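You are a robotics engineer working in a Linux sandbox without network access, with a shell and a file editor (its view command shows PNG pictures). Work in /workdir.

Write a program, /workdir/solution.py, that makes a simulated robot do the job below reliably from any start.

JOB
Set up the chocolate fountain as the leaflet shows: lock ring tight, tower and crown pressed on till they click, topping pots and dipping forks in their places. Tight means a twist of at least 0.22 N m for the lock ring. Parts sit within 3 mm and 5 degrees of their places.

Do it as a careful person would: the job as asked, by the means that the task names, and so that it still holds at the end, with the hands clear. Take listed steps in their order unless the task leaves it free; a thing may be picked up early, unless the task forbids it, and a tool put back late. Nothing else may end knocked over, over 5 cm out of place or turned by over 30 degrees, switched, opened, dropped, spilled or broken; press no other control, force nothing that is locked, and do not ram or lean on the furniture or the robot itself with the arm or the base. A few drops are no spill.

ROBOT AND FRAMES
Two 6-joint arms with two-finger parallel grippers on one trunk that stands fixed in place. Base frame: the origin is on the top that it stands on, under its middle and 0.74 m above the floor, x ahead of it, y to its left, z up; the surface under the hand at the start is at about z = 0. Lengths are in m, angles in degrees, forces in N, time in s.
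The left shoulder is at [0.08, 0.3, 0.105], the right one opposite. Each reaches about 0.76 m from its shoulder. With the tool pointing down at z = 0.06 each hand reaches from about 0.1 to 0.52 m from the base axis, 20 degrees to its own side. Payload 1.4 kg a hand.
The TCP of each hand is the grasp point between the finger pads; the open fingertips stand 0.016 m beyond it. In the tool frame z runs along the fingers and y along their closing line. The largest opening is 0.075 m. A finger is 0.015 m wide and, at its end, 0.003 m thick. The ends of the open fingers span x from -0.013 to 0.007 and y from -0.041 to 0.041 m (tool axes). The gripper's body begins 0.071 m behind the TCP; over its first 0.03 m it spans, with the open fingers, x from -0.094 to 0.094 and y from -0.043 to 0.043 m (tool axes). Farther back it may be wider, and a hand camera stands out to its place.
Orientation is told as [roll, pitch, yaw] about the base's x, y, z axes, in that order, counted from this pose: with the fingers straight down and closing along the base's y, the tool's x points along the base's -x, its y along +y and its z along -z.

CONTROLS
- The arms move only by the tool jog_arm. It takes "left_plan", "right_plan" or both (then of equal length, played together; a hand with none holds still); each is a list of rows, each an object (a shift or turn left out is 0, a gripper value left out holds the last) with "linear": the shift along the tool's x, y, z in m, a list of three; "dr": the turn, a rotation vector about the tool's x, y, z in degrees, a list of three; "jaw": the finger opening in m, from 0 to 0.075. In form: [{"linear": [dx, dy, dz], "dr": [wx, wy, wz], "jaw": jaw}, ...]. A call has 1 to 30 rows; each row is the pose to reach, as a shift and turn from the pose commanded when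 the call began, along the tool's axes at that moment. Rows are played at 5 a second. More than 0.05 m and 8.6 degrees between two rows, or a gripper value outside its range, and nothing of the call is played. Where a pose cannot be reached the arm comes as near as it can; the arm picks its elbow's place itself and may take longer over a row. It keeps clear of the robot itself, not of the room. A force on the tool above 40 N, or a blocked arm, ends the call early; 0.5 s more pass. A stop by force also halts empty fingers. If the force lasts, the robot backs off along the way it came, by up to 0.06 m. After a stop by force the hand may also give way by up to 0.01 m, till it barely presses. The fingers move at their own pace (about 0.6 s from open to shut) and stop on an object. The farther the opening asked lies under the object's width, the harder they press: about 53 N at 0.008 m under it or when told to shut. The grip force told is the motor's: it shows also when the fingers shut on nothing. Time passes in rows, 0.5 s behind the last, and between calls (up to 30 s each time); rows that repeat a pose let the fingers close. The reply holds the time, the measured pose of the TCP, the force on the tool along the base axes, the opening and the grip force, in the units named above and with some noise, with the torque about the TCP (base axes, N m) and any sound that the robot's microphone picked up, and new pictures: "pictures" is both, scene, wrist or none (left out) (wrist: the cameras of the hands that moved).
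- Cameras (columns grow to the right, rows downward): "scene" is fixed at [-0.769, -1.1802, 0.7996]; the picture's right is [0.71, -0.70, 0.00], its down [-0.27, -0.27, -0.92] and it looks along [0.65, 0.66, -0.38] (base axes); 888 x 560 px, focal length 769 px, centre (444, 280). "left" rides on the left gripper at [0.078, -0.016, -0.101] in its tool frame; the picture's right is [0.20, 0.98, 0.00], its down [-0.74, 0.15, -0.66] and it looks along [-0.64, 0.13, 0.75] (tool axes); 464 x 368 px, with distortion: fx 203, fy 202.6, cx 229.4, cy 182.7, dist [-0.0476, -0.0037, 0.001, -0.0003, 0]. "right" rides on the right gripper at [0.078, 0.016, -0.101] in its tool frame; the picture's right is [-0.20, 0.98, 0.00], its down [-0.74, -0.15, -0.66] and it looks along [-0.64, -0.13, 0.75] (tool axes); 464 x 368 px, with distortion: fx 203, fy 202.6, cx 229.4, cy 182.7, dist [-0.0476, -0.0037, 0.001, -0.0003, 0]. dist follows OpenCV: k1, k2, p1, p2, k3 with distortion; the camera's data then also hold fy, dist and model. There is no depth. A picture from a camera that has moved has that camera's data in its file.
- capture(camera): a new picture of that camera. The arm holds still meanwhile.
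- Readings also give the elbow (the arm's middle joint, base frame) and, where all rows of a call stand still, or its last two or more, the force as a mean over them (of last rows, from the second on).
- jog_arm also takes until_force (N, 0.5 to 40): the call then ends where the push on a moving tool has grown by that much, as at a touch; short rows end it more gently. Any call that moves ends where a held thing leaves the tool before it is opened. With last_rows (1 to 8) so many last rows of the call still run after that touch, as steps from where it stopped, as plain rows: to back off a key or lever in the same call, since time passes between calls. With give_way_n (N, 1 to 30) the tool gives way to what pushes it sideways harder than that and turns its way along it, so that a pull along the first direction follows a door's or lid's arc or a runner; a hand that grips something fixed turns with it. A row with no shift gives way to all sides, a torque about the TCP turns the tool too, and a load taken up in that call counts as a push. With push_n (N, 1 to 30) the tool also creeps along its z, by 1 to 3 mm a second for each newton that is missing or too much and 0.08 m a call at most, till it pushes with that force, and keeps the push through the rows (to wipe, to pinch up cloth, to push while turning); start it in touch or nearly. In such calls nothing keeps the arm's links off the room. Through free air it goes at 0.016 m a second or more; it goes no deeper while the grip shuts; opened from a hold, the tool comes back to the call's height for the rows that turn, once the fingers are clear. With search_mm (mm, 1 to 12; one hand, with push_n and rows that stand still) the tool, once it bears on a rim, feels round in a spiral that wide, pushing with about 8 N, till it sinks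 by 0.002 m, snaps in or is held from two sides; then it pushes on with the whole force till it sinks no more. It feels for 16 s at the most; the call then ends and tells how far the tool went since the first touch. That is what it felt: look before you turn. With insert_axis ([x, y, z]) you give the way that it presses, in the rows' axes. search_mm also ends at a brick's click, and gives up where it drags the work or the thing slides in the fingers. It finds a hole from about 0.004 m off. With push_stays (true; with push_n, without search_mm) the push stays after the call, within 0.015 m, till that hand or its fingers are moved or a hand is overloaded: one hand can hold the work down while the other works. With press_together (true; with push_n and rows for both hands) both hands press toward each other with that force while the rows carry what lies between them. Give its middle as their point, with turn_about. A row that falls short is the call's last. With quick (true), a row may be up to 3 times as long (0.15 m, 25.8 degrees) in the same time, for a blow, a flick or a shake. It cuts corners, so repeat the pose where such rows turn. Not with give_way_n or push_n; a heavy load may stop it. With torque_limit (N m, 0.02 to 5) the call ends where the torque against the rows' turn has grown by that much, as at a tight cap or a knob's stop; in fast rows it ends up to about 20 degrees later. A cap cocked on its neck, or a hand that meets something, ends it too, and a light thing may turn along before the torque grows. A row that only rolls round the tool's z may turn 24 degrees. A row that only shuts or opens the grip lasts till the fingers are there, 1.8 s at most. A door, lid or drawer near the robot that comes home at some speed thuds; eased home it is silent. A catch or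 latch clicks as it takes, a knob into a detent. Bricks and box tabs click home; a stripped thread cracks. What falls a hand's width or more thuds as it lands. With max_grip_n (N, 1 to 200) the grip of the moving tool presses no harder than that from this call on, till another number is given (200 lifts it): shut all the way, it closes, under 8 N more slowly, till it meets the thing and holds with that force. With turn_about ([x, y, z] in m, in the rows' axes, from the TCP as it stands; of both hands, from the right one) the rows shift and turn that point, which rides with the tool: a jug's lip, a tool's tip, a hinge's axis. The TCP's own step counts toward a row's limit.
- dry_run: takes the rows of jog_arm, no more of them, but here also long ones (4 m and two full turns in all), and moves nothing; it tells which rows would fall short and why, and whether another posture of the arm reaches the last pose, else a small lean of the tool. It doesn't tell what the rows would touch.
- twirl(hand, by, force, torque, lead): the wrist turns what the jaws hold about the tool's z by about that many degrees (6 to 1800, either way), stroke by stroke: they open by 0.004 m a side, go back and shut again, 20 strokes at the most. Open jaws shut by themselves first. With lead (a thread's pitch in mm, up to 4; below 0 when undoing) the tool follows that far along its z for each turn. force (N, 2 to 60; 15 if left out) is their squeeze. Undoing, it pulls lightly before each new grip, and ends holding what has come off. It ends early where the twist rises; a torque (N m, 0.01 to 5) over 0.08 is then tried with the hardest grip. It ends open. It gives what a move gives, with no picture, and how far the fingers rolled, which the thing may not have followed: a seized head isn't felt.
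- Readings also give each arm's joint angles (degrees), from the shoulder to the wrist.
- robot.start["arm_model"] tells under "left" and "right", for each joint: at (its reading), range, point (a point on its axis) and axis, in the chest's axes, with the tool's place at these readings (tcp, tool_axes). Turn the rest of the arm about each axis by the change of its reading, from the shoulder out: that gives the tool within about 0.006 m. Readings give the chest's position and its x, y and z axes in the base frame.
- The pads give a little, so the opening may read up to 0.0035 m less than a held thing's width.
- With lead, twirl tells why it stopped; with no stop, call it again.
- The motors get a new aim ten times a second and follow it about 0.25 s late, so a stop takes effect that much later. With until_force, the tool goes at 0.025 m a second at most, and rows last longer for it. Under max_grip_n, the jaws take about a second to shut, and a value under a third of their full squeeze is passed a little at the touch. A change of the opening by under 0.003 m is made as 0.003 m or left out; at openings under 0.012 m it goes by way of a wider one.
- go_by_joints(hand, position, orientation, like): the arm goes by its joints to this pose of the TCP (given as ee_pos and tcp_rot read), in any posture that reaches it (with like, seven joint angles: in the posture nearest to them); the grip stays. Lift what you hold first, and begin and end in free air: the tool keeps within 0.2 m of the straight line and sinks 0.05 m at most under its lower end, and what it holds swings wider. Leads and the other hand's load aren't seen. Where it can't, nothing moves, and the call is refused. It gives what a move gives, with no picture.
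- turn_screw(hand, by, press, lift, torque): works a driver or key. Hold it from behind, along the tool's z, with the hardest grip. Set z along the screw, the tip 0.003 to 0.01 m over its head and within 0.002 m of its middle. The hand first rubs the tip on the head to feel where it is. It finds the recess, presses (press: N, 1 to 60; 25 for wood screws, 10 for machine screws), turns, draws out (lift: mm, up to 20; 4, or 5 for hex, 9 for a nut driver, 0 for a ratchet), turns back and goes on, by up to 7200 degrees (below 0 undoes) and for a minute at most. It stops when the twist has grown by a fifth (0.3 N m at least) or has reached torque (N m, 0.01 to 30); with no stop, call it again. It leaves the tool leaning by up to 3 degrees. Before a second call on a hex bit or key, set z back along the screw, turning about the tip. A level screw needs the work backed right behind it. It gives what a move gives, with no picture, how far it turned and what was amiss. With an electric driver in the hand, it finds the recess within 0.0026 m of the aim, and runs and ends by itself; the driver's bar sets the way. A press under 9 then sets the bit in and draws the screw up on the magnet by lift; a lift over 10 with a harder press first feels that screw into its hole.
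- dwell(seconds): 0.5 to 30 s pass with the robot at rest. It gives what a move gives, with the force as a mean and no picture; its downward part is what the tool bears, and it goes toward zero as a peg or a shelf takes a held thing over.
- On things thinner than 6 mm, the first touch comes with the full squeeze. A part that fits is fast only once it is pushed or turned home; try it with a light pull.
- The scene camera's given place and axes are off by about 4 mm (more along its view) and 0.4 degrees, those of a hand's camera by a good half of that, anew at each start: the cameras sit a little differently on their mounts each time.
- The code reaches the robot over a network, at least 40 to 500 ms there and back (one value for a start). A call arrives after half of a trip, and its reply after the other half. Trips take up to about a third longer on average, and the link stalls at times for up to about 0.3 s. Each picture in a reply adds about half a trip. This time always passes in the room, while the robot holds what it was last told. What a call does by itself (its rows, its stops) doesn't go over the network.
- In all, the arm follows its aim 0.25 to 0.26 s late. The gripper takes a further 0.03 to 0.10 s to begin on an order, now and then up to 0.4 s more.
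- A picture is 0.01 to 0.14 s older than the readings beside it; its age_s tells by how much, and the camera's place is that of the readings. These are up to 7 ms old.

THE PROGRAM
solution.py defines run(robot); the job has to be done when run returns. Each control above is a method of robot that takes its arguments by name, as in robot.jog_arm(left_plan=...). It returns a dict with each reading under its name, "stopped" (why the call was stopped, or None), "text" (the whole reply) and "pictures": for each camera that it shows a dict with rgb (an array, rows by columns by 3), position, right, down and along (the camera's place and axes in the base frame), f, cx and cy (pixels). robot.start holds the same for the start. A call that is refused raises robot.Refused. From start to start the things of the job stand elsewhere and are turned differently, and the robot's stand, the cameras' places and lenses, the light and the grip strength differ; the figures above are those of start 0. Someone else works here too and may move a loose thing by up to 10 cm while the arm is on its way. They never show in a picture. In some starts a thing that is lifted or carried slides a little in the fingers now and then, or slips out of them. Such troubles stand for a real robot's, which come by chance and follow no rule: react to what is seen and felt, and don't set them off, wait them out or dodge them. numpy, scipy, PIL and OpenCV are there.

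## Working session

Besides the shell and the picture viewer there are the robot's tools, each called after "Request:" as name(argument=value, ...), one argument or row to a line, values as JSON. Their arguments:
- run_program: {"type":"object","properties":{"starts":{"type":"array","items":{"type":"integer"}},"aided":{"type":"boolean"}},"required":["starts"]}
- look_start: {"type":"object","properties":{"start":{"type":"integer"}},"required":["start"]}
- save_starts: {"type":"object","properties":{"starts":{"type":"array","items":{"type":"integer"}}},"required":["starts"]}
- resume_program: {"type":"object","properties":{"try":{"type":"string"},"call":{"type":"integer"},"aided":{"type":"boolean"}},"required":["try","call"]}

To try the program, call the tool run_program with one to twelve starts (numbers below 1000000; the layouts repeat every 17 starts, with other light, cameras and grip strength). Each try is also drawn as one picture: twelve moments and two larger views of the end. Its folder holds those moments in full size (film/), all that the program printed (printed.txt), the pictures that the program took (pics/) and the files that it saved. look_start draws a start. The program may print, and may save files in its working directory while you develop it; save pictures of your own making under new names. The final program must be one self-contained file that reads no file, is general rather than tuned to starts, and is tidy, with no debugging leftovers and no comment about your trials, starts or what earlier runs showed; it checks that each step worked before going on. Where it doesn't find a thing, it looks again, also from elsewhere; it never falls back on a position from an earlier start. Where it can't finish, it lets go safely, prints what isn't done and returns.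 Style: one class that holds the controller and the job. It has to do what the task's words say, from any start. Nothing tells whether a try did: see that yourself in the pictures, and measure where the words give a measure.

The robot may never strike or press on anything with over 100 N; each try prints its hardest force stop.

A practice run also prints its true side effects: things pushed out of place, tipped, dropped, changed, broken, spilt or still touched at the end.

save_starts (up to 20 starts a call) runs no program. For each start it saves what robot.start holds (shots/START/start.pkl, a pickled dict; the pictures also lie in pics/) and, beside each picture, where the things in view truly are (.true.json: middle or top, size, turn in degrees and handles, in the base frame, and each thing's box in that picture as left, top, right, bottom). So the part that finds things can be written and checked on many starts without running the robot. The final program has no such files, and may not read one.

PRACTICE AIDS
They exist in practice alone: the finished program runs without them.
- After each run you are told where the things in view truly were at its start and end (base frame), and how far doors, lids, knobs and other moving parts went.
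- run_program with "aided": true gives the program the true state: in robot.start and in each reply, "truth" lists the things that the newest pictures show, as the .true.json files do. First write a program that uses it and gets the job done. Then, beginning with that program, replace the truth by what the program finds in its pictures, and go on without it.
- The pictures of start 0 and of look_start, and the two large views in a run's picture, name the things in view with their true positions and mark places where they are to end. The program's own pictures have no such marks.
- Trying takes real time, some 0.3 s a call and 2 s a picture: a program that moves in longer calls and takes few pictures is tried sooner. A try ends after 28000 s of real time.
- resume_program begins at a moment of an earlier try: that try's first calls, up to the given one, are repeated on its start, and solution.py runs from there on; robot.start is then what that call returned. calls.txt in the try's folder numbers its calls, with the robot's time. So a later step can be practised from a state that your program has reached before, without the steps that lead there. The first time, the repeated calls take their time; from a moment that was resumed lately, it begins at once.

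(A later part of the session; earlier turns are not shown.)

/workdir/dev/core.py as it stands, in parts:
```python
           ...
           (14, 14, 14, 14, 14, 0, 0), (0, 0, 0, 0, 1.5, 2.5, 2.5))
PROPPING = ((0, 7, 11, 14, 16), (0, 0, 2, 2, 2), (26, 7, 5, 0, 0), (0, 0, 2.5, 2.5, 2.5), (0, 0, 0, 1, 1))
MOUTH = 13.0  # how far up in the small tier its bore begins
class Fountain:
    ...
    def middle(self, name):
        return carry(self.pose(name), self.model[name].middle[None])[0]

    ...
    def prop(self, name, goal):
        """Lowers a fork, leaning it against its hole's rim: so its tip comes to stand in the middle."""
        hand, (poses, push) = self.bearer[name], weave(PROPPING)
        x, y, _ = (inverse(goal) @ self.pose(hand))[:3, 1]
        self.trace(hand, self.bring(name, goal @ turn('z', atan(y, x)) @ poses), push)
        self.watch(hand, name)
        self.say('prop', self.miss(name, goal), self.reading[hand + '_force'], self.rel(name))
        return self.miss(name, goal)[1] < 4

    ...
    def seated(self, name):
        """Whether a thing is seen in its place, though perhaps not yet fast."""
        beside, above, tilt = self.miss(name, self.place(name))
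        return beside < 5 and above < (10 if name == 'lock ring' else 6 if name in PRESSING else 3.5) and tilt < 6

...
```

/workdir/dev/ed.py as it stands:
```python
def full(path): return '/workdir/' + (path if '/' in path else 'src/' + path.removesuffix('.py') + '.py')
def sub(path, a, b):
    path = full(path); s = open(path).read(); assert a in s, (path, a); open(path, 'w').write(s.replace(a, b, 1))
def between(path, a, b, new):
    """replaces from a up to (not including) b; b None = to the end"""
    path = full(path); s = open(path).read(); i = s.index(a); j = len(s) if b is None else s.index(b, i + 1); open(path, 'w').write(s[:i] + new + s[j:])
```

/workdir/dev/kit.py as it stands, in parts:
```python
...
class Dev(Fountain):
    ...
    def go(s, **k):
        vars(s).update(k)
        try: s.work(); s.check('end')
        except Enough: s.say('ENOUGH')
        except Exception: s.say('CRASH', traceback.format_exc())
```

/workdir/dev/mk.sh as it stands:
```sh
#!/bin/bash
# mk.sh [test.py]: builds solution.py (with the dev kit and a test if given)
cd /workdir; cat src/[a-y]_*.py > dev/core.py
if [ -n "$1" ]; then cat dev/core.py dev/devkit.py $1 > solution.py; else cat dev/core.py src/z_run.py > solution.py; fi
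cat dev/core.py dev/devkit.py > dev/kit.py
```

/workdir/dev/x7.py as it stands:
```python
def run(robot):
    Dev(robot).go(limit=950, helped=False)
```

```bash
cd /workdir; grep -h -E "REST" runs/035*/dev.txt | sed 's/  */ /g' | sed -E 's/\] lean ([0-9.]+) true/] true/; s/\[[^][]*\] true/true/' | sort -k3,3 | cut -c1-130; grep -E "FORGET|NO|!!|WRONG|CRASH|missed" runs/035*/dev.txt | sed 's/  */ /g' | cut -c1-200
```

```text
[123] REST E0 way 80 tip [-0.2 0.3 -0.3] mid [2.3 0.4] |2.3| lean 2.7 true [-37 127 74] 2
[156] REST E0 way 145 tip [-0. 1.1 -0.3] mid [ 2.3 -0.8] |2.4| lean 3.2 true [129 21 74] 3
[168] REST E0 way 213 tip [-0.1 -0.2 -0.4] mid [ 1.8 -0.1] |1.8| lean 2.0 true [ 39 -123 74] 2
[201] REST E0 way 250 tip [ 0.9 -1.1 -0.2] mid [-2. -1.2] |2.4| lean 3.2 true [ 2 -125 74] 3
[305] REST E0 way 95 tip [ 0.5 0.1 -0.1] mid [2.2 1.4] |2.6| lean 2.4 true [ 43 121 74] 3
[327] REST E0 way 141 tip [ 0.7 0. -0.1] mid [ 2. -0.3] |2.0| lean 1.4 true [115 -59 74] 2
[338] REST E0 way 201 tip [0.5 0.2 0.3] mid [2.3 0.4] |2.4| lean 2.1 true [ -41 -123 74] 2
[116] REST E180 way 40 tip [ 0.5 -0.2 -0. ] mid [2.3 0.1] |2.3| lean 2.0 true [ 42 -126 74] 2
[218] REST E180 way 255 tip [-0.1 -0.3 -0.1] mid [ 1.5 -1.3] |2.0| lean 2.1 true [ 7 123 74] 3
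[241] REST E180 way 330 tip [ 0.8 0.1 -0.1] mid [ 0.9 -0.2] |0.9| lean 0.4 true [124 -22 74] 0
[254] REST E180 way 14 tip [ 0.6 0.8 -0.1] mid [0.8 0.5] |0.9| lean 0.4 true [ 1 -126 74] 0
[286] REST E180 way 75 tip [ 0.4 -0.9 -0.3] mid [ 0.7 -1. ] |1.2| lean 0.3 true [ -40 -126 74] 0
[119] REST E270 way 55 tip [-0.3 0.3 -0. ] mid [ 2.3 -0.5] |2.3| lean 2.9 true [132 20 74] 2
[133] REST E270 way 124 tip [ 0. 0.9 -0.2] mid [2.6 0.4] |2.6| lean 2.8 true [ 42 -123 74] 3
[151] REST E270 way 130 tip [-1.4 0.3 -0.4] mid [2.9 0. ] |2.9| lean 4.8 true [ 42 -123 74] 4
[253] REST E270 way 346 tip [-0.1 -1. 0. ] mid [ 2. -0.7] |2.1| lean 2.4 true [ 6 127 74] 2
[292] REST E270 way 50 tip [-0. -0.5 0.2] mid [ 2.4 -0.4] |2.4| lean 2.6 true [118 -59 74] 3
[304] REST E270 way 110 tip [-0.3 -0.4 0.5] mid [ 2.2 -0.3] |2.2| lean 2.7 true [ -38 -124 74] 3
[320] REST E270 way 165 tip [ 0.7 -0.9 0.1] mid [1.1 2.7] |2.9| lean 4.0 true [ -42 -123 74] 4
[158] REST E90 way 170 tip [-0.7 -1.1 -0.4] mid [ 2.7 -0. ] |2.7| lean 3.9 true [-35 124 73] 4
[207] REST E90 way 240 tip [-0. -0.6 -0.3] mid [2.5 0. ] |2.5| lean 2.8 true [121 -23 74] 3
[219] REST E90 way 284 tip [ 0.8 0.4 -0.1] mid [0.8 0.5] |1.0| lean 0.1 true [ 0 -125 74] 0
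[236] REST E90 way 341 tip [-0. -1.7 -0.2] mid [ 2.1 -1.1] |2.4| lean 2.5 true [ -1 -127 74] 2
[341] REST E90 way 186 tip [-0.2 0.4 -0.1] mid [2.6 0.7] |2.7| lean 3.1 true [ 46 121 74] 4
[176] REST G0 way 80 tip [ 0.5 1. -0.5] mid [0.9 0.6] |1.1| lean 0.6 true [-36 126 74] 0
[224] REST G0 way 150 tip [-0. -0.5 -0.2] mid [ 2.1 -0.1] |2.1| lean 2.3 true [121 -20 74] 3
[237] REST G0 way 193 tip [ 0.5 0.9 -0. ] mid [1.9 0.7] |2.1| lean 1.5 true [ -1 -123 74] 2
[253] REST G0 way 252 tip [ 3. -1.5 -0.1] mid [ 1.6 -0.1] |1.6| lean 2.2 true [ -1 -125 74] 1
[360] REST G0 way 96 tip [ 0.6 -0.1 0.1] mid [2. 1.6] |2.6| lean 2.4 true [ 43 121 74] 3
[137] REST G180 way 325 tip [ 1.2 -0.3 -0.4] mid [ 1.4 -0.4] |1.4| lean 0.2 true [130 17 74] 1
[150] REST G180 way 34 tip [ 0.1 0.6 -0.6] mid [1.9 1.1] |2.2| lean 2.0 true [ 42 -126 74] 2
[169] REST G180 way 40 tip [ 1.6 0.4 -0.1] mid [ 1.5 -0. ] |1.5| lean 0.5 true [ 41 -126 74] 0
[270] REST G180 way 255 tip [ 0.7 -0.7 -0. ] mid [ 0.2 -0.1] |0.2| lean 0.9 true [ 6 124 74] 1
[309] REST G180 way 320 tip [0.6 0.3 0.1] mid [2.5 0.3] |2.5| lean 2.0 true [118 -62 74] 2
[321] REST G180 way 21 tip [0.4 0.6 0.5] mid [2. 0.4] |2.0| lean 1.7 true [ -39 -127 74] 2
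[338] REST G180 way 75 tip [ 0.9 -0.4 -0.1] mid [ 1.3 -0.7] |1.5| lean 0.6 true [ -39 -126 74] 0
[116] REST G270 way 125 tip [0.2 0.9 0.1] mid [2.6 0.4] |2.7| lean 2.7 true [ 42 -123 74] 3
[134] REST G270 way 130 tip [ 0.4 -1.1 -0.2] mid [2.5 0.1] |2.5| lean 2.6 true [ 42 -123 74] 3
[236] REST G270 way 345 tip [ 0.3 -0.7 -0.2] mid [ 0.9 -0.4] |1.0| lean 0.7 true [ 6 126 74] 0
[258] REST G270 way 60 tip [ 0.4 -0.2 -0.1] mid [ 1.9 -0.1] |1.9| lean 1.6 true [124 -20 74] 2
[287] REST G270 way 111 tip [ 0.1 -0.1 0.4] mid [ 1.8 -0.3] |1.9| lean 1.9 true [ -38 -124 74] 2
[303] REST G270 way 165 tip [-1.1 -0.7 0.1] mid [2.4 0.8] |2.5| lean 4.1 true [ -40 -122 74] 4
[141] REST G90 way 170 tip [-0. -1. -0.3] mid [ 3. -1.6] |3.4| lean 3.3 true [-36 124 74] 4
[174] REST G90 way 235 tip [ 0.1 -0.1 -0.3] mid [ 2.1 -0.7] |2.2| lean 2.3 true [128 17 74] 3
[202] REST G90 way 285 tip [-0.3 -0.3 -0.3] mid [ 1.8 -0.3] |1.9| lean 2.4 true [ -2 -125 74] 2
[218] REST G90 way 341 tip [ 0.7 -1.7 -0.2] mid [ 0.9 -1.1] |1.4| lean 0.8 true [ -1 -126 74] 0
[323] REST G90 way 185 tip [0.5 0.6 0.1] mid [2.3 0.5] |2.3| lean 2.0 true [ 46 121 74] 3
[345] REST G90 way 231 tip [ 1.4 -0.1 -0.1] mid [1.4 0.1] |1.4| lean 0.2 true [116 -61 74] 0
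runs/035_start61/dev.txt:[150] l yellow fork: NO 0.30 n34 s0 [128.5 20. 72. ] lean 1.9 true [129 19 74] 2
runs/035_start61/dev.txt:[150] l yellow fork: NO 0.39 n33 s0 [128.5 20. 72. ] lean 1.9 true [129 19 74] 2
```

```bash
cd /workdir/dev; cat > e2.py <<'E'
from ed import *
between('c_math', 'PROPPING =', 'MOUTH =', "PROPPING = ((0, 7, 12, 15, 17), (0, 0, 6, 6, 6), (26, 7, 5, 0, 0), (0, 0, 1.2, 1.2, 1.2), (0, 0, 0, 1, 1))\n")
sub('i_handle', "Lowers a fork, leaning it against its hole's rim: so its tip comes to stand in the middle.", "Lowers a fork along one wall of its hole, so that it has little room to lean when it's let go.")
sub('j_job', "and tilt < 6", "and tilt < 5.5")
E
python e2.py; ./mk.sh dev/x7.py; df -h /workdir | tail -1; du -sh ../runs
```

```text
/dev/vda        252G  8.1G   74G  10% /
6.7G	../runs
```

Request:
run_program(
  starts=[68,69,70,71,72,73,74,75,76,77,78,79],
  aided=true,
)

```text
start 68: the program ran to its end; ended at 1202 s after 626 calls; force stops 0; side effects: none; picture: runs/036_start68/film.png
truly, at the start (base frame, m): fountain base middle [0.227, 0.022, 0.06], turned -105.0 degrees; fountain basin middle [0.277, 0.324, 0.023], turned 47.0 degrees; auger middle [0.41, -0.105, 0.07], turned -90.0 degrees; large tier middle [0.295, -0.225, 0.023], turned -90.0 degrees; medium tier middle [0.34, -0.346, 0.022], turned -90.0 degrees; small tier middle [0.405, -0.267, 0.021], turned -90.0 degrees; pink topping pot middle [0.483, 0.308, 0.024], turned -54.0 degrees; white topping pot middle [0.523, 0.441, 0.022], turned 40.0 degrees; red dipping fork middle [0.482, -0.372, 0.066], turned -90.0 degrees; teal dipping fork middle [0.482, -0.288, 0.066], turned -90.0 degrees; yellow dipping fork middle [0.482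, -0.33, 0.066], turned -90.0 degrees; lock ring middle [0.47, 0.173, 0.019], turned -101.0 degrees; fountain tower middle [0.458, -0.152, 0.029], turned 97.0 degrees; fountain crown middle [0.438, 0.049, 0.019], turned 37.0 degrees; fork holder middle [0.482, -0.33, 0.023], turned 0.0 degrees; pink t-shirt middle [0.316, -0.529, 0.032], its own corners (two of the hem, then the upper outer ends) [[0.32, -0.608, 0.001], [0.312, -0.536, 0.001], [0.414, -0.48, 0.001], [0.239, -0.584, 0.001]], the middle of its top edge [0.338, -0.445, 0.005], 20% lying open
truly, at the end (base frame, m): fountain base middle [0.227, 0.022, 0.06], turned -105.0 degrees; fountain basin middle [0.226, 0.023, 0.093], turned -35.0 degrees; large tier middle [0.227, 0.023, 0.128], turned -47.0 degrees; medium tier middle [0.226, 0.022, 0.159], turned -33.0 degrees; small tier middle [0.227, 0.022, 0.19], turned -35.0 degrees; pink topping pot middle [0.226, 0.149, 0.034], turned -142.0 degrees; white topping pot middle [0.292, 0.132, 0.034], turned -65.0 degrees; red dipping fork middle [0.155, -0.087, 0.074], turned -50.0 degrees; teal dipping fork middle [0.192, -0.097, 0.074], turned -21.0 degrees; yellow dipping fork middle [0.231, -0.107, 0.074], turned -41.0 degrees; lock ring middle [0.227, 0.022, 0.092], turned -153.0 degrees; fountain tower middle [0.227, 0.022, 0.155], turned 149.0 degrees; fountain crown middle [0.227, 0.022, 0.218], turned 19.0 degrees; pink t-shirt middle [0.316, -0.529, 0.032], its own corners (two of the hem, then the upper outer ends) [[0.32, -0.608, 0.001], [0.312, -0.536, 0.001], [0.414, -0.48, 0.001], [0.239, -0.584, 0.001]], the middle of its top edge [0.338, -0.445, 0.005], 20% lying open; fork holder middle [0.482, -0.33, 0.023], turned 0.0 degrees; red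 checked napkin middle [0.343, 0.563, 0.02], its own corners [[0.238, 0.586, 0.001], [0.293, 0.512, 0.001], [0.304, 0.483, 0.001], [0.455, 0.633, 0.001]], 26% lying open
The fountain is set up.

start 69: the program ran to its end; ended at 1201 s after 629 calls; force stops 0; side effects: none; picture: runs/036_start69/film.png
truly, at the start (base frame, m): fountain base middle [0.242, 0.106, 0.06], turned -13.0 degrees; fountain basin middle [0.217, 0.398, 0.023], turned 95.0 degrees; auger middle [0.41, -0.055, 0.07], turned -90.0 degrees; large tier middle [0.295, -0.175, 0.023], turned -90.0 degrees; medium tier middle [0.34, -0.296, 0.022], turned -90.0 degrees; small tier middle [0.405, -0.217, 0.021], turned -90.0 degrees; pink topping pot middle [0.483, 0.379, 0.024], turned -136.0 degrees; white topping pot middle [0.4, 0.439, 0.024], turned 75.0 degrees; red dipping fork middle [0.482, -0.322, 0.066], turned -90.0 degrees; teal dipping fork middle [0.482, -0.238, 0.066], turned -90.0 degrees; yellow dipping fork middle [0.482, -0.28, 0.066], turned -90.0 degrees; lock ring middle [0.483, 0.111, 0.019], turned 10.0 degrees; fountain tower middle [0.487, -0.018, 0.029], turned -81.0 degrees; fountain crown middle [0.414, 0.271, 0.019], turned 150.0 degrees; fork holder middle [0.482, -0.28, 0.023], turned 0.0 degrees; pink t-shirt middle [0.316, -0.479, 0.032], its own corners (two of the hem, then the upper outer ends) [[0.32, -0.558, 0.001], [0.312, -0.486, 0.001], [0.414, -0.43, 0.001], [0.239, -0.534, 0.001]], the middle of its top edge [0.338, -0.395, 0.005], 20% lying open
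truly, at the end (base frame, m): fountain base middle [0.242, 0.107, 0.06], turned -13.0 degrees; fountain basin middle [0.243, 0.107, 0.093], turned -9.0 degrees; large tier middle [0.242, 0.107, 0.128], turned -77.0 degrees; medium tier middle [0.242, 0.107, 0.159], turned 58.0 degrees; small tier middle [0.242, 0.107, 0.19], turned -38.0 degrees; pink topping pot middle [0.115, 0.101, 0.034], turned -178.0 degrees; white topping pot middle [0.13, 0.167, 0.034], turned -117.0 degrees; red dipping fork middle [0.352, 0.038, 0.073], turned -12.0 degrees; teal dipping fork middle [0.365, 0.076, 0.074], turned -48.0 degrees; yellow dipping fork middle [0.373, 0.119, 0.074], turned -29.0 degrees; fountain tower middle [0.242, 0.107, 0.155], turned 43.0 degrees; fountain crown middle [0.242, 0.107, 0.218], turned 109.0 degrees; pink t-shirt middle [0.316, -0.479, 0.032], its own corners (two of the hem, then the upper outer ends) [[0.32, -0.558, 0.001], [0.312, -0.486, 0.001], [0.414, -0.43, 0.001], [0.239, -0.534, 0.001]], the middle of its top edge [0.338, -0.395, 0.005], 20% lying open; fork holder middle [0.481, -0.28, 0.023], turned 0.0 degrees; red checked napkin middle [0.343, 0.613, 0.02], its own corners [[0.238, 0.636, 0.001], [0.293, 0.562, 0.001], [0.304, 0.533, 0.001], [0.455, 0.683, 0.001]], 26% lying open
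The fountain is set up.

start 70: the program ran to its end; ended at 1793 s after 904 calls; force stops 0; side effects: none; picture: runs/036_start70/film.png
truly, at the start (base frame, m): fountain base middle [0.198, 0.025, 0.06], turned -81.0 degrees; fountain basin middle [0.267, 0.347, 0.023], turned 113.0 degrees; auger middle [0.407, -0.112, 0.07], turned -90.0 degrees; large tier middle [0.293, -0.233, 0.023], turned -90.0 degrees; medium tier middle [0.339, -0.354, 0.022], turned -90.0 degrees; small tier middle [0.403, -0.274, 0.021], turned -90.0 degrees; pink topping pot middle [0.443, 0.313, 0.024], turned -90.0 degrees; white topping pot middle [0.408, 0.429, 0.024], turned -178.0 degrees; red dipping fork middle [0.481, -0.378, 0.066], turned -90.0 degrees; teal dipping fork middle [0.48, -0.294, 0.066], turned -90.0 degrees; yellow dipping fork middle [0.481, -0.336, 0.066], turned -90.0 degrees; lock ring middle [0.435, 0.033, 0.019], turned 77.0 degrees; fountain tower middle [0.366, -0.051, 0.029], turned 163.0 degrees; fountain crown middle [0.478, 0.22, 0.019], turned 179.0 degrees; fork holder middle [0.481, -0.336, 0.023], turned 0.0 degrees; pink t-shirt middle [0.316, -0.529, 0.032], its own corners (two of the hem, then the upper outer ends) [[0.32, -0.608, 0.001], [0.312, -0.536, 0.001], [0.414, -0.48, 0.001], [0.239, -0.584, 0.001]], the middle of its top edge [0.338, -0.445, 0.005], 20% lying open
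truly, at the end (base frame, m): fountain base middle [0.198, 0.025, 0.06], turned -81.0 degrees; fountain basin middle [0.196, 0.025, 0.093], turned 105.0 degrees; large tier middle [0.197, 0.025, 0.128], turned -41.0 degrees; medium tier middle [0.197, 0.025, 0.159], turned 64.0 degrees; small tier middle [0.198, 0.025, 0.19], turned -30.0 degrees; pink topping pot middle [0.144, 0.141, 0.034], turned 56.0 degrees; white topping pot middle [0.212, 0.15, 0.034], turned -98.0 degrees; red dipping fork middle [0.176, -0.104, 0.074], turned -5.0 degrees; teal dipping fork middle [0.215, -0.097, 0.074], turned -51.0 degrees; yellow dipping fork middle [0.255, -0.091, 0.074], turned -40.0 degrees; lock ring middle [0.198, 0.025, 0.092], turned 39.0 degrees; fountain tower middle [0.198, 0.025, 0.155], turned 140.0 degrees; fountain crown middle [0.198, 0.025, 0.218], turned 124.0 degrees; pink t-shirt middle [0.316, -0.529, 0.032], its own corners (two of the hem, then the upper outer ends) [[0.32, -0.608, 0.001], [0.312, -0.536, 0.001], [0.414, -0.48, 0.001], [0.239, -0.584, 0.001]], the middle of its top edge [0.338, -0.445, 0.005], 20% lying open; fork holder middle [0.48, -0.337, 0.023], turned 0.0 degrees; red checked napkin middle [0.343, 0.563, 0.02], its own corners [[0.238, 0.586, 0.001], [0.293, 0.512, 0.001], [0.304, 0.483, 0.001], [0.455, 0.633, 0.001]], 26% lying open
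The fountain is set up.

start 71: the program ran to its end; ended at 1121 s after 602 calls; force stops 0; side effects: none; picture: runs/036_start71/film.png
truly, at the start (base frame, m): fountain base middle [0.235, 0.065, 0.06], turned 88.0 degrees; fountain basin middle [0.24, 0.342, 0.023], turned 86.0 degrees; auger middle [0.41, -0.105, 0.07], turned -90.0 degrees; large tier middle [0.295, -0.225, 0.023], turned -90.0 degrees; medium tier middle [0.34, -0.346, 0.022], turned -90.0 degrees; small tier middle [0.405, -0.267, 0.021], turned -90.0 degrees; pink topping pot middle [0.524, 0.323, 0.022], turned -146.0 degrees; white topping pot middle [0.43, 0.433, 0.024], turned 31.0 degrees; red dipping fork middle [0.482, -0.372, 0.066], turned -90.0 degrees; teal dipping fork middle [0.482, -0.288, 0.066], turned -90.0 degrees; yellow dipping fork middle [0.482, -0.33, 0.066], turned -90.0 degrees; lock ring middle [0.445, 0.097, 0.019], turned 105.0 degrees; fountain tower middle [0.465, 0.026, 0.029], turned 73.0 degrees; fountain crown middle [0.433, 0.211, 0.019], turned 170.0 degrees; fork holder middle [0.482, -0.33, 0.023], turned 0.0 degrees; pink t-shirt middle [0.316, -0.529, 0.032], its own corners (two of the hem, then the upper outer ends) [[0.32, -0.608, 0.001], [0.312, -0.536, 0.001], [0.414, -0.48, 0.001], [0.239, -0.584, 0.001]], the middle of its top edge [0.338, -0.445, 0.005], 20% lying open
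truly, at the end (base frame, m): fountain base middle [0.235, 0.065, 0.06], turned 88.0 degrees; fountain basin middle [0.236, 0.065, 0.093], turned 9.0 degrees; large tier middle [0.235, 0.065, 0.128], turned -76.0 degrees; medium tier middle [0.235, 0.064, 0.159], turned 47.0 degrees; small tier middle [0.235, 0.064, 0.19], turned -35.0 degrees; pink topping pot middle [0.265, -0.058, 0.034], turned 150.0 degrees; white topping pot middle [0.196, -0.056, 0.034], turned -47.0 degrees; red dipping fork middle [0.28, 0.191, 0.074], turned -57.0 degrees; teal dipping fork middle [0.238, 0.192, 0.073], turned -75.0 degrees; yellow dipping fork middle [0.198, 0.194, 0.074], turned -13.0 degrees; fountain tower middle [0.235, 0.065, 0.155], turned -167.0 degrees; fountain crown middle [0.235, 0.065, 0.218], turned 140.0 degrees; pink t-shirt middle [0.316, -0.529, 0.032], its own corners (two of the hem, then the upper outer ends) [[0.32, -0.608, 0.001], [0.312, -0.536, 0.001], [0.414, -0.48, 0.001], [0.239, -0.584, 0.001]], the middle of its top edge [0.338, -0.445, 0.005], 20% lying open; fork holder middle [0.481, -0.331, 0.023], turned 0.0 degrees; red checked napkin middle [0.343, 0.563, 0.02], its own corners [[0.238, 0.586, 0.001], [0.293, 0.512, 0.001], [0.304, 0.483, 0.001], [0.455, 0.633, 0.001]], 26% lying open
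The fountain is set up.

start 72: the program ran to its end; ended at 781 s after 305 calls; force stops 0; side effects: none; picture: runs/036_start72/film.png
truly, at the start (base frame, m): fountain base middle [0.275, 0.03, 0.06], turned -90.0 degrees; fountain basin middle [0.27, 0.328, 0.023], turned -154.0 degrees; auger middle [0.41, -0.105, 0.07], turned -90.0 degrees; large tier middle [0.295, -0.225, 0.023], turned -90.0 degrees; medium tier middle [0.34, -0.346, 0.022], turned -90.0 degrees; small tier middle [0.405, -0.267, 0.021], turned -90.0 degrees; pink topping pot middle [0.528, 0.287, 0.021], turned -90.0 degrees; white topping pot middle [0.423, 0.376, 0.024], turned -4.0 degrees; red dipping fork middle [0.482, -0.372, 0.066], turned -90.0 degrees; teal dipping fork middle [0.482, -0.288, 0.066], turned -90.0 degrees; yellow dipping fork middle [0.482, -0.33, 0.066], turned -90.0 degrees; lock ring middle [0.387, 0.038, 0.019], turned 168.0 degrees; fountain tower middle [0.477, -0.156, 0.029], turned -30.0 degrees; fountain crown middle [0.48, 0.14, 0.019], turned 85.0 degrees; fork holder middle [0.482, -0.33, 0.023], turned 0.0 degrees; pink t-shirt middle [0.316, -0.529, 0.032], its own corners (two of the hem, then the upper outer ends) [[0.32, -0.608, 0.001], [0.312, -0.536, 0.001], [0.414, -0.48, 0.001], [0.239, -0.584, 0.001]], the middle of its top edge [0.338, -0.445, 0.005], 20% lying open
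truly, at the end (base frame, m): fountain base middle [0.275, 0.03, 0.06], turned -90.0 degrees; fountain basin middle [0.274, 0.03, 0.093], turned 125.0 degrees; auger middle [0.275, 0.03, 0.158], turned -63.0 degrees; large tier middle [0.295, -0.225, 0.023], turned -90.0 degrees; medium tier middle [0.34, -0.346, 0.022], turned -90.0 degrees; small tier middle [0.405, -0.267, 0.021], turned -90.0 degrees; pink topping pot middle [0.529, 0.287, 0.021], turned -90.0 degrees; white topping pot middle [0.423, 0.376, 0.024], turned -4.0 degrees; red dipping fork middle [0.482, -0.372, 0.066], turned -90.0 degrees; teal dipping fork middle [0.482, -0.288, 0.066], turned -90.0 degrees; yellow dipping fork middle [0.482, -0.33, 0.066], turned -90.0 degrees; lock ring middle [0.275, 0.03, 0.092], turned 75.0 degrees; fountain tower middle [0.452, -0.219, 0.029], turned 111.0 degrees; fountain crown middle [0.48, 0.14, 0.019], turned 85.0 degrees; fork holder middle [0.482, -0.33, 0.023], turned 0.0 degrees; leaflet middle [0.627, 0.03, 0.133], turned -90.0 degrees

start 73: the program ran to its end; ended at 1051 s after 581 calls; force stops 0; side effects: none; picture: runs/036_start73/film.png
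truly, at the start (base frame, m): fountain base middle [0.253, 0.044, 0.06], turned -90.0 degrees; fountain basin middle [0.225, 0.35, 0.023], turned -170.0 degrees; auger middle [0.41, -0.105, 0.07], turned -90.0 degrees; large tier middle [0.295, -0.225, 0.023], turned -90.0 degrees; medium tier middle [0.34, -0.346, 0.022], turned -90.0 degrees; small tier middle [0.405, -0.267, 0.021], turned -90.0 degrees; pink topping pot middle [0.552, 0.346, 0.016], turned -85.0 degrees; white topping pot middle [0.433, 0.38, 0.024], turned -136.0 degrees; red dipping fork middle [0.482, -0.372, 0.066], turned -90.0 degrees; teal dipping fork middle [0.482, -0.288, 0.066], turned -90.0 degrees; yellow dipping fork middle [0.482, -0.33, 0.066], turned -90.0 degrees; lock ring middle [0.494, 0.078, 0.019], turned 1.0 degrees; fountain tower middle [0.426, -0.045, 0.029], turned -64.0 degrees; fountain crown middle [0.421, 0.056, 0.019], turned 50.0 degrees; fork holder middle [0.482, -0.33, 0.023], turned 0.0 degrees; pink t-shirt middle [0.316, -0.529, 0.032], its own corners (two of the hem, then the upper outer ends) [[0.32, -0.608, 0.001], [0.312, -0.536, 0.001], [0.414, -0.48, 0.001], [0.239, -0.584, 0.001]], the middle of its top edge [0.338, -0.445, 0.005], 20% lying open
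truly, at the end (base frame, m): fountain base middle [0.253, 0.044, 0.06], turned -90.0 degrees; fountain basin middle [0.252, 0.044, 0.093], turned 100.0 degrees; large tier middle [0.253, 0.044, 0.128], turned -38.0 degrees; medium tier middle [0.253, 0.045, 0.159], turned 60.0 degrees; small tier middle [0.253, 0.043, 0.19], turned -31.0 degrees; pink topping pot middle [0.219, 0.166, 0.034], turned -169.0 degrees; white topping pot middle [0.288, 0.167, 0.034], turned 14.0 degrees; red dipping fork middle [0.212, -0.079, 0.074], turned -101.0 degrees; teal dipping fork middle [0.251, -0.079, 0.074], turned -36.0 degrees; yellow dipping fork middle [0.291, -0.08, 0.074], turned -40.0 degrees; lock ring middle [0.253, 0.044, 0.092], turned 5.0 degrees; fountain tower middle [0.253, 0.044, 0.155], turned -148.0 degrees; fountain crown middle [0.253, 0.044, 0.218], turned 47.0 degrees; pink t-shirt middle [0.316, -0.529, 0.032], its own corners (two of the hem, then the upper outer ends) [[0.32, -0.608, 0.001], [0.312, -0.536, 0.001], [0.414, -0.48, 0.001], [0.239, -0.584, 0.001]], the middle of its top edge [0.338, -0.445, 0.005], 20% lying open; fork holder middle [0.482, -0.331, 0.023], turned 0.0 degrees; red checked napkin middle [0.343, 0.563, 0.02], its own corners [[0.238, 0.586, 0.001], [0.293, 0.512, 0.001], [0.304, 0.483, 0.001], [0.455, 0.633, 0.001]], 26% lying open
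The fountain is set up.

start 74: the program ran to its end; ended at 1249 s after 641 calls; force stops 0; side effects: none; picture: runs/036_start74/film.png
truly, at the start (base frame, m): fountain base middle [0.225, 0.08, 0.06], turned -90.0 degrees; fountain basin middle [0.255, 0.365, 0.023], turned -90.0 degrees; auger middle [0.36, -0.055, 0.07], turned -90.0 degrees; large tier middle [0.245, -0.175, 0.023], turned -90.0 degrees; medium tier middle [0.29, -0.296, 0.022], turned -90.0 degrees; small tier middle [0.355, -0.217, 0.021], turned -90.0 degrees; pink topping pot middle [0.481, 0.417, 0.021], turned 78.0 degrees; white topping pot middle [0.392, 0.471, 0.024], turned -147.0 degrees; red dipping fork middle [0.432, -0.322, 0.066], turned -90.0 degrees; teal dipping fork middle [0.432, -0.238, 0.066], turned -90.0 degrees; yellow dipping fork middle [0.432, -0.28, 0.066], turned -90.0 degrees; lock ring middle [0.346, 0.1, 0.019], turned 44.0 degrees; fountain tower middle [0.437, -0.093, 0.029], turned -87.0 degrees; fountain crown middle [0.429, 0.123, 0.019], turned -15.0 degrees; fork holder middle [0.432, -0.28, 0.023], turned 0.0 degrees; pink t-shirt middle [0.266, -0.479, 0.032], its own corners (two of the hem, then the upper outer ends) [[0.27, -0.558, 0.001], [0.262, -0.486, 0.001], [0.364, -0.43, 0.001], [0.189, -0.534, 0.001]], the middle of its top edge [0.288, -0.395, 0.005], 20% lying open
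truly, at the end (base frame, m): fountain base middle [0.225, 0.08, 0.06], turned -90.0 degrees; fountain basin middle [0.225, 0.08, 0.093], turned -138.0 degrees; large tier middle [0.226, 0.08, 0.128], turned -74.0 degrees; medium tier middle [0.225, 0.082, 0.159], turned 65.0 degrees; small tier middle [0.225, 0.08, 0.19], turned -40.0 degrees; pink topping pot middle [0.191, 0.202, 0.034], turned -123.0 degrees; white topping pot middle [0.26, 0.203, 0.034], turned -101.0 degrees; red dipping fork middle [0.183, -0.043, 0.074], turned -20.0 degrees; teal dipping fork middle [0.224, -0.042, 0.074], turned -80.0 degrees; yellow dipping fork middle [0.263, -0.043, 0.074], turned -44.0 degrees; lock ring middle [0.225, 0.08, 0.092], turned -11.0 degrees; fountain tower middle [0.225, 0.08, 0.155], turned -25.0 degrees; fountain crown middle [0.225, 0.08, 0.218], turned -38.0 degrees; pink t-shirt middle [0.266, -0.479, 0.032], its own corners (two of the hem, then the upper outer ends) [[0.27, -0.558, 0.001], [0.262, -0.486, 0.001], [0.364, -0.43, 0.001], [0.189, -0.534, 0.001]], the middle of its top edge [0.288, -0.395, 0.005], 20% lying open; fork holder middle [0.432, -0.28, 0.023], turned 0.0 degrees; red checked napkin middle [0.293, 0.613, 0.02], its own corners [[0.188, 0.636, 0.001], [0.243, 0.562, 0.001], [0.254, 0.533, 0.001], [0.405, 0.683, 0.001]], 26% lying open
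The fountain is set up.

start 75: the program ran to its end; ended at 1507 s after 698 calls; force stops 0; side effects: none; picture: runs/036_start75/film.png
truly, at the start (base frame, m): fountain base middle [0.212, 0.044, 0.06], turned -61.0 degrees; fountain basin middle [0.288, 0.352, 0.023], turned -19.0 degrees; auger middle [0.406, -0.098, 0.07], turned -90.0 degrees; large tier middle [0.292, -0.219, 0.023], turned -90.0 degrees; medium tier middle [0.338, -0.34, 0.022], turned -90.0 degrees; small tier middle [0.403, -0.26, 0.021], turned -90.0 degrees; pink topping pot middle [0.501, 0.318, 0.024], turned 13.0 degrees; white topping pot middle [0.5, 0.434, 0.024], turned 44.0 degrees; red dipping fork middle [0.481, -0.364, 0.066], turned -90.0 degrees; teal dipping fork middle [0.48, -0.28, 0.066], turned -90.0 degrees; yellow dipping fork middle [0.48, -0.322, 0.066], turned -90.0 degrees; lock ring middle [0.446, 0.089, 0.019], turned 12.0 degrees; fountain tower middle [0.442, -0.157, 0.029], turned 158.0 degrees; fountain crown middle [0.429, 0.002, 0.019], turned 140.0 degrees; fork holder middle [0.48, -0.322, 0.023], turned 0.0 degrees; pink t-shirt middle [0.316, -0.529, 0.032], its own corners (two of the hem, then the upper outer ends) [[0.32, -0.608, 0.001], [0.312, -0.536, 0.001], [0.414, -0.48, 0.001], [0.239, -0.584, 0.001]], the middle of its top edge [0.338, -0.445, 0.005], 20% lying open
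truly, at the end (base frame, m): fountain base middle [0.212, 0.045, 0.06], turned -61.0 degrees; fountain basin middle [0.212, 0.045, 0.093], turned -106.0 degrees; large tier middle [0.212, 0.045, 0.128], turned -46.0 degrees; medium tier middle [0.212, 0.045, 0.159], turned 50.0 degrees; small tier middle [0.212, 0.045, 0.19], turned -31.0 degrees; pink topping pot middle [0.123, 0.135, 0.034], turned 107.0 degrees; white topping pot middle [0.183, 0.169, 0.034], turned 178.0 degrees; red dipping fork middle [0.239, -0.081, 0.073], turned -61.0 degrees; teal dipping fork middle [0.271, -0.064, 0.074], turned -52.0 degrees; yellow dipping fork middle [0.307, -0.048, 0.074], turned -41.0 degrees; lock ring middle [0.212, 0.045, 0.092], turned -23.0 degrees; fountain tower middle [0.212, 0.045, 0.155], turned 81.0 degrees; fountain crown middle [0.212, 0.045, 0.218], turned 135.0 degrees; pink t-shirt middle [0.316, -0.529, 0.032], its own corners (two of the hem, then the upper outer ends) [[0.32, -0.608, 0.001], [0.312, -0.536, 0.001], [0.414, -0.48, 0.001], [0.239, -0.584, 0.001]], the middle of its top edge [0.338, -0.445, 0.005], 20% lying open; fork holder middle [0.48, -0.323, 0.023], turned 0.0 degrees; red checked napkin middle [0.343, 0.563, 0.02], its own corners [[0.238, 0.586, 0.001], [0.293, 0.512, 0.001], [0.304, 0.483, 0.001], [0.455, 0.633, 0.001]], 26% lying open
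The fountain is set up.

start 76: the program ran to its end; ended at 1162 s after 610 calls; force stops 0; side effects: none; picture: runs/036_start76/film.png
truly, at the start (base frame, m): fountain base middle [0.275, 0.03, 0.06], turned -90.0 degrees; fountain basin middle [0.276, 0.362, 0.023], turned 172.0 degrees; auger middle [0.41, -0.105, 0.07], turned -90.0 degrees; large tier middle [0.295, -0.225, 0.023], turned -90.0 degrees; medium tier middle [0.34, -0.346, 0.022], turned -90.0 degrees; small tier middle [0.405, -0.267, 0.021], turned -90.0 degrees; pink topping pot middle [0.455, 0.335, 0.024], turned -117.0 degrees; white topping pot middle [0.497, 0.442, 0.024], turned 8.0 degrees; red dipping fork middle [0.482, -0.372, 0.066], turned -90.0 degrees; teal dipping fork middle [0.482, -0.288, 0.066], turned -90.0 degrees; yellow dipping fork middle [0.482, -0.33, 0.066], turned -90.0 degrees; lock ring middle [0.409, 0.112, 0.019], turned -139.0 degrees; fountain tower middle [0.44, -0.185, 0.068], turned -90.0 degrees; fountain crown middle [0.407, 0.001, 0.019], turned 1.0 degrees; fork holder middle [0.482, -0.33, 0.023], turned 0.0 degrees; pink t-shirt middle [0.316, -0.529, 0.032], its own corners (two of the hem, then the upper outer ends) [[0.32, -0.608, 0.001], [0.312, -0.536, 0.001], [0.414, -0.48, 0.001], [0.239, -0.584, 0.001]], the middle of its top edge [0.338, -0.445, 0.005], 20% lying open
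truly, at the end (base frame, m): fountain base middle [0.275, 0.03, 0.06], turned -90.0 degrees; fountain basin middle [0.274, 0.03, 0.093], turned 91.0 degrees; large tier middle [0.275, 0.03, 0.128], turned -50.0 degrees; medium tier middle [0.275, 0.03, 0.159], turned 50.0 degrees; small tier middle [0.275, 0.029, 0.19], turned -35.0 degrees; pink topping pot middle [0.241, 0.153, 0.034], turned 168.0 degrees; white topping pot middle [0.309, 0.153, 0.034], turned -175.0 degrees; red dipping fork middle [0.233, -0.096, 0.074], turned -24.0 degrees; teal dipping fork middle [0.274, -0.093, 0.074], turned -75.0 degrees; yellow dipping fork middle [0.313, -0.094, 0.074], turned -50.0 degrees; lock ring middle [0.275, 0.03, 0.092], turned -174.0 degrees; fountain tower middle [0.275, 0.03, 0.155], turned -44.0 degrees; fountain crown middle [0.275, 0.03, 0.218], turned -9.0 degrees; pink t-shirt middle [0.316, -0.529, 0.032], its own corners (two of the hem, then the upper outer ends) [[0.32, -0.608, 0.001], [0.312, -0.536, 0.001], [0.414, -0.48, 0.001], [0.239, -0.584, 0.001]], the middle of its top edge [0.338, -0.445, 0.005], 20% lying open; fork holder middle [0.482, -0.33, 0.023], turned 0.0 degrees; red checked napkin middle [0.343, 0.563, 0.02], its own corners [[0.238, 0.586, 0.001], [0.293, 0.512, 0.001], [0.304, 0.483, 0.001], [0.455, 0.633, 0.001]], 26% lying open
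The fountain is set up.

start 77: the program ran to its end; ended at 1425 s after 746 calls; force stops 0; side effects: none; picture: runs/036_start77/film.png
truly, at the start (base frame, m): fountain base middle [0.225, -0.02, 0.06], turned -90.0 degrees; fountain basin middle [0.272, 0.297, 0.023], turned 93.0 degrees; auger middle [0.36, -0.155, 0.07], turned -90.0 degrees; large tier middle [0.245, -0.275, 0.023], turned -90.0 degrees; medium tier middle [0.29, -0.396, 0.022], turned -90.0 degrees; small tier middle [0.419, -0.253, 0.021], turned 94.0 degrees; pink topping pot middle [0.418, 0.251, 0.024], turned 77.0 degrees; white topping pot middle [0.473, 0.372, 0.022], turned 118.0 degrees; red dipping fork middle [0.432, -0.422, 0.066], turned -90.0 degrees; teal dipping fork middle [0.432, -0.338, 0.066], turned -90.0 degrees; yellow dipping fork middle [0.432, -0.38, 0.066], turned -90.0 degrees; lock ring middle [0.428, 0.142, 0.019], turned -121.0 degrees; fountain tower middle [0.446, -0.061, 0.029], turned 81.0 degrees; fountain crown middle [0.363, 0.007, 0.019], turned -170.0 degrees; fork holder middle [0.432, -0.38, 0.023], turned 0.0 degrees; red checked napkin middle [0.293, 0.513, 0.02], its own corners [[0.188, 0.536, 0.001], [0.243, 0.462, 0.001], [0.254, 0.433, 0.001], [0.405, 0.583, 0.001]], 26% lying open
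truly, at the end (base frame, m): fountain base middle [0.225, -0.02, 0.06], turned -90.0 degrees; fountain basin middle [0.225, -0.019, 0.093], turned 17.0 degrees; large tier middle [0.225, -0.02, 0.128], turned 0.0 degrees; medium tier middle [0.225, -0.02, 0.159], turned 58.0 degrees; small tier middle [0.224, -0.02, 0.19], turned 149.0 degrees; pink topping pot middle [0.19, 0.103, 0.034], turned -3.0 degrees; white topping pot middle [0.258, 0.103, 0.034], turned 27.0 degrees; red dipping fork middle [0.183, -0.143, 0.074], turned -45.0 degrees; teal dipping fork middle [0.223, -0.143, 0.074], turned -65.0 degrees; yellow dipping fork middle [0.263, -0.143, 0.074], turned -40.0 degrees; lock ring middle [0.225, -0.02, 0.092], turned -176.0 degrees; fountain tower middle [0.225, -0.02, 0.155], turned 120.0 degrees; fountain crown middle [0.225, -0.02, 0.218], turned 85.0 degrees; fork holder middle [0.432, -0.38, 0.023], turned 0.0 degrees; red checked napkin middle [0.293, 0.513, 0.02], its own corners [[0.188, 0.536, 0.001], [0.243, 0.462, 0.001], [0.254, 0.433, 0.001], [0.405, 0.583, 0.001]], 26% lying open; pink t-shirt middle [0.266, -0.579, 0.032], its own corners (two of the hem, then the upper outer ends) [[0.27, -0.658, 0.001], [0.262, -0.586, 0.001], [0.364, -0.53, 0.001], [0.189, -0.634, 0.001]], the middle of its top edge [0.288, -0.495, 0.005], 20% lying open
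The fountain is set up.

start 78: the program ran to its end; ended at 1427 s after 630 calls; force stops 0; side effects: none; picture: runs/036_start78/film.png
truly, at the start (base frame, m): fountain base middle [0.291, 0.019, 0.06], turned -10.0 degrees; fountain basin middle [0.247, 0.353, 0.023], turned -42.0 degrees; auger middle [0.41, -0.105, 0.07], turned -90.0 degrees; large tier middle [0.266, -0.169, 0.023], turned -153.0 degrees; medium tier middle [0.34, -0.346, 0.022], turned -90.0 degrees; small tier middle [0.405, -0.267, 0.021], turned -90.0 degrees; pink topping pot middle [0.5, 0.338, 0.024], turned 21.0 degrees; white topping pot middle [0.465, 0.431, 0.024], turned -50.0 degrees; red dipping fork middle [0.482, -0.372, 0.066], turned -90.0 degrees; teal dipping fork middle [0.482, -0.288, 0.066], turned -90.0 degrees; yellow dipping fork middle [0.482, -0.33, 0.066], turned -90.0 degrees; lock ring middle [0.322, 0.169, 0.019], turned 71.0 degrees; fountain tower middle [0.414, -0.175, 0.029], turned 169.0 degrees; fountain crown middle [0.418, 0.227, 0.019], turned -5.0 degrees; fork holder middle [0.482, -0.33, 0.023], turned 0.0 degrees; pink t-shirt middle [0.316, -0.529, 0.032], its own corners (two of the hem, then the upper outer ends) [[0.32, -0.608, 0.001], [0.312, -0.536, 0.001], [0.414, -0.48, 0.001], [0.239, -0.584, 0.001]], the middle of its top edge [0.338, -0.445, 0.005], 20% lying open
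truly, at the end (base frame, m): fountain base middle [0.291, 0.019, 0.06], turned -10.0 degrees; fountain basin middle [0.292, 0.019, 0.093], turned -118.0 degrees; large tier middle [0.291, 0.019, 0.128], turned -138.0 degrees; medium tier middle [0.291, 0.019, 0.159], turned 51.0 degrees; small tier middle [0.291, 0.019, 0.19], turned -40.0 degrees; pink topping pot middle [0.164, 0.007, 0.034], turned 2.0 degrees; white topping pot middle [0.176, 0.074, 0.034], turned -120.0 degrees; red dipping fork middle [0.406, -0.04, 0.074], turned -21.0 degrees; teal dipping fork middle [0.413, 0.0, 0.074], turned -55.0 degrees; yellow dipping fork middle [0.419, 0.039, 0.074], turned -35.0 degrees; lock ring middle [0.291, 0.019, 0.092], turned 36.0 degrees; fountain tower middle [0.291, 0.019, 0.155], turned -31.0 degrees; fountain crown middle [0.291, 0.019, 0.218], turned -39.0 degrees; pink t-shirt middle [0.316, -0.529, 0.032], its own corners (two of the hem, then the upper outer ends) [[0.32, -0.608, 0.001], [0.312, -0.536, 0.001], [0.414, -0.48, 0.001], [0.239, -0.584, 0.001]], the middle of its top edge [0.338, -0.445, 0.005], 20% lying open; fork holder middle [0.482, -0.33, 0.023], turned 0.0 degrees; red checked napkin middle [0.343, 0.563, 0.02], its own corners [[0.238, 0.586, 0.001], [0.293, 0.512, 0.001], [0.304, 0.483, 0.001], [0.455, 0.633, 0.001]], 26% lying open
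The fountain is set up.

start 79: the program ran to its end; ended at 1238 s after 585 calls; force stops 0; side effects: none; picture: runs/036_start79/film.png
truly, at the start (base frame, m): fountain base middle [0.216, 0.036, 0.06], turned -104.0 degrees; fountain basin middle [0.302, 0.356, 0.023], turned -27.0 degrees; auger middle [0.41, -0.105, 0.07], turned -90.0 degrees; large tier middle [0.295, -0.225, 0.023], turned -90.0 degrees; medium tier middle [0.34, -0.346, 0.022], turned -90.0 degrees; small tier middle [0.405, -0.267, 0.021], turned -90.0 degrees; pink topping pot middle [0.508, 0.307, 0.024], turned 37.0 degrees; white topping pot middle [0.525, 0.422, 0.022], turned -64.0 degrees; red dipping fork middle [0.482, -0.372, 0.066], turned -90.0 degrees; teal dipping fork middle [0.482, -0.288, 0.066], turned -90.0 degrees; yellow dipping fork middle [0.482, -0.33, 0.066], turned -90.0 degrees; lock ring middle [0.393, 0.109, 0.019], turned -123.0 degrees; fountain tower middle [0.485, -0.126, 0.029], turned 140.0 degrees; fountain crown middle [0.409, -0.006, 0.019], turned -120.0 degrees; fork holder middle [0.482, -0.33, 0.023], turned 0.0 degrees; pink t-shirt middle [0.316, -0.529, 0.032], its own corners (two of the hem, then the upper outer ends) [[0.32, -0.608, 0.001], [0.312, -0.536, 0.001], [0.414, -0.48, 0.001], [0.239, -0.584, 0.001]], the middle of its top edge [0.338, -0.445, 0.005], 20% lying open
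truly, at the end (base frame, m): fountain base middle [0.216, 0.036, 0.06], turned -104.0 degrees; fountain basin middle [0.217, 0.037, 0.093], turned -102.0 degrees; auger middle [0.216, 0.036, 0.158], turned -58.0 degrees; large tier middle [0.215, 0.036, 0.128], turned -44.0 degrees; medium tier middle [0.216, 0.036, 0.159], turned 56.0 degrees; small tier middle [0.215, 0.036, 0.19], turned -34.0 degrees; pink topping pot middle [0.211, 0.163, 0.034], turned -52.0 degrees; white topping pot middle [0.278, 0.147, 0.034], turned -166.0 degrees; red dipping fork middle [0.146, -0.074, 0.074], turned 40.0 degrees; teal dipping fork middle [0.185, -0.082, 0.073], turned -15.0 degrees; yellow dipping fork middle [0.224, -0.092, 0.074], turned -34.0 degrees; lock ring middle [0.216, 0.036, 0.092], turned -162.0 degrees; fountain tower middle [0.216, 0.036, 0.155], turned -148.0 degrees; fountain crown middle [0.216, 0.036, 0.218], turned -99.0 degrees; pink t-shirt middle [0.316, -0.529, 0.032], its own corners (two of the hem, then the upper outer ends) [[0.32, -0.608, 0.001], [0.312, -0.536, 0.001], [0.414, -0.48, 0.001], [0.239, -0.584, 0.001]], the middle of its top edge [0.338, -0.445, 0.005], 20% lying open; fork holder middle [0.482, -0.33, 0.023], turned 0.0 degrees
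The fountain is set up.
```

```bash
cd /workdir; sed 's/  */ /g' runs/036_start72/dev.txt | grep -A40 "CK auger" | cut -c1-200; for s in 68 69 70 71 73 74 75 76 77 78 79; do echo "== $s fetches: $(grep fetch runs/036_start$s/dev.txt | awk '{printf "%s ", substr($3,1,3)}') hooks $(grep -c hook runs/036_start$s/dev.txt) noroute $(grep -c 'NO ROUTE' runs/036_start$s/dev.txt)"; grep -E "FORGET|WRONG|CRASH|NO ROUTE \w+ 3" runs/036_start$s/dev.txt | sed 's/  */ /g' | cut -c1-150; done
```

```text
[248] CK auger t=547 wall 1578 cpu 200 rss 276 free 1125
[248] fetch tower False ('right', 2, 85, 46)
[250] r tower: NO 0.17 n238 s5 [ 202.6 -179.1 27.6] lean 94.3 true [ 177 -249 29] 95
[250] r tower: NO 0.20 n245 s4 [ 202.6 -179.1 27.6] lean 94.3 true [ 177 -249 29] 95
[251] FORGET tower [ 202.7 -179.9 27.6] lean 94.3 true [ 177 -249 29] 95
[266] SEARCH tower 42/23 13s 
[266] fetch tower False None
[266] FORGET tower [ 179.3 -246.3 28.4] lean 94.4 true [ 177 -249 29] 95
[280] SEARCH tower 46/26 12s 
[280] fetch tower False None
[280] FORGET tower [ 179.1 -247.1 27.5] lean 94.0 true [ 177 -249 29] 95
[291] SEARCH tower 48/26 12s 
[291] fetch tower False None
[291] FORGET tower [ 179. -246.8 27.6] lean 94.1 true [ 177 -249 29] 95
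[305] SEARCH tower 43/27 12s 
[305] fetch tower False None
[305] FORGET tower [ 179.2 -248.3 27.4] lean 94.5 true [ 177 -249 29] 95
[305] ENOUGH
== 68 fetches: bas loc aug tow lar med med med sma cro whi pin pin yel tea red  hooks 1 noroute 1
[316] FORGET medium tier [ 112. -367.8 63.5] lean 0.5 true [ 111 -369 22] 0
[332] FORGET medium tier [ 111.6 -369.4 20.8] lean 0.3 true [ 59 -307 22] 0
[491] FORGET pink pot [258.1 289.4 55. ] lean 0.6 true [249 291 24] 0
== 69 fetches: bas loc aug tow tow lar med sma cro whi pin yel tea red  hooks 1 noroute 2
[217] FORGET tower [ 244.6 -122.8 28.3] lean 94.5 true [ 188 -141 29] 95
== 70 fetches: bas loc aug tow tow lar med sma cro whi pin yel tea red  hooks 1 noroute 0
[88] SEARCH large tier 29/20 6s WRONG [0.293, -0.233, 0.023]
[136] SEARCH medium tier 28/23 4s WRONG [0.339, -0.354, 0.022]
[186] SEARCH medium tier 33/22 6s WRONG [0.339, -0.354, 0.022]
[236] SEARCH red fork 28/0 2s WRONG [0.481, -0.378, 0.066]
[285] SEARCH red fork 28/0 3s WRONG [0.481, -0.378, 0.066]
== 71 fetches: bas loc aug tow lar med sma cro whi pin pin yel tea red  hooks 1 noroute 1
[593] FORGET red fork [ 44.8 123.8 72.9] lean 0.0 true [ 45 126 74] 4
== 73 fetches: bas loc aug tow lar med sma cro whi pin yel tea red  hooks 1 noroute 0
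== 74 fetches: bas loc aug tow tow lar med sma cro whi pin pin pin yel tea red  hooks 1 noroute 0
[216] FORGET tower [ 215.2 -169.5 29.2] lean 94.7 true [ 174 -177 28] 95
[452] FORGET pink pot [251.9 342.3 21.1] lean 11.3 true [328 277 16] 0
== 75 fetches: bas loc aug tow tow lar med med sma cro whi whi pin yel tea red  hooks 1 noroute 0
[86] SEARCH medium tier 29/27 6s WRONG [0.338, -0.34, 0.022]
[269] FORGET tower [ 229. -202.1 27.7] lean 93.3 true [ 202 -251 29] 95
[501] FORGET white pot [292.6 385.5 15.1] lean 13.7 true [288 389 24] 0
== 76 fetches: bas loc aug tow lar med sma cro cro whi pin yel tea red  hooks 1 noroute 0
== 77 fetches: bas loc loc loc aug tow lar med sma cro cro whi pin yel tea red  hooks 1 noroute 0
[115] FORGET lock ring [203.4 162.5 19.4] lean 0.1 true [145 200 19] 0
== 78 fetches: bas loc aug tow lar med sma cro whi pin yel tea red  hooks 1 noroute 1
[86] SEARCH small tier 31/22 6s WRONG [0.405, -0.267, 0.021]
== 79 fetches: bas loc aug tow lar med sma cro whi pin yel tea red  hooks 1 noroute 1
```

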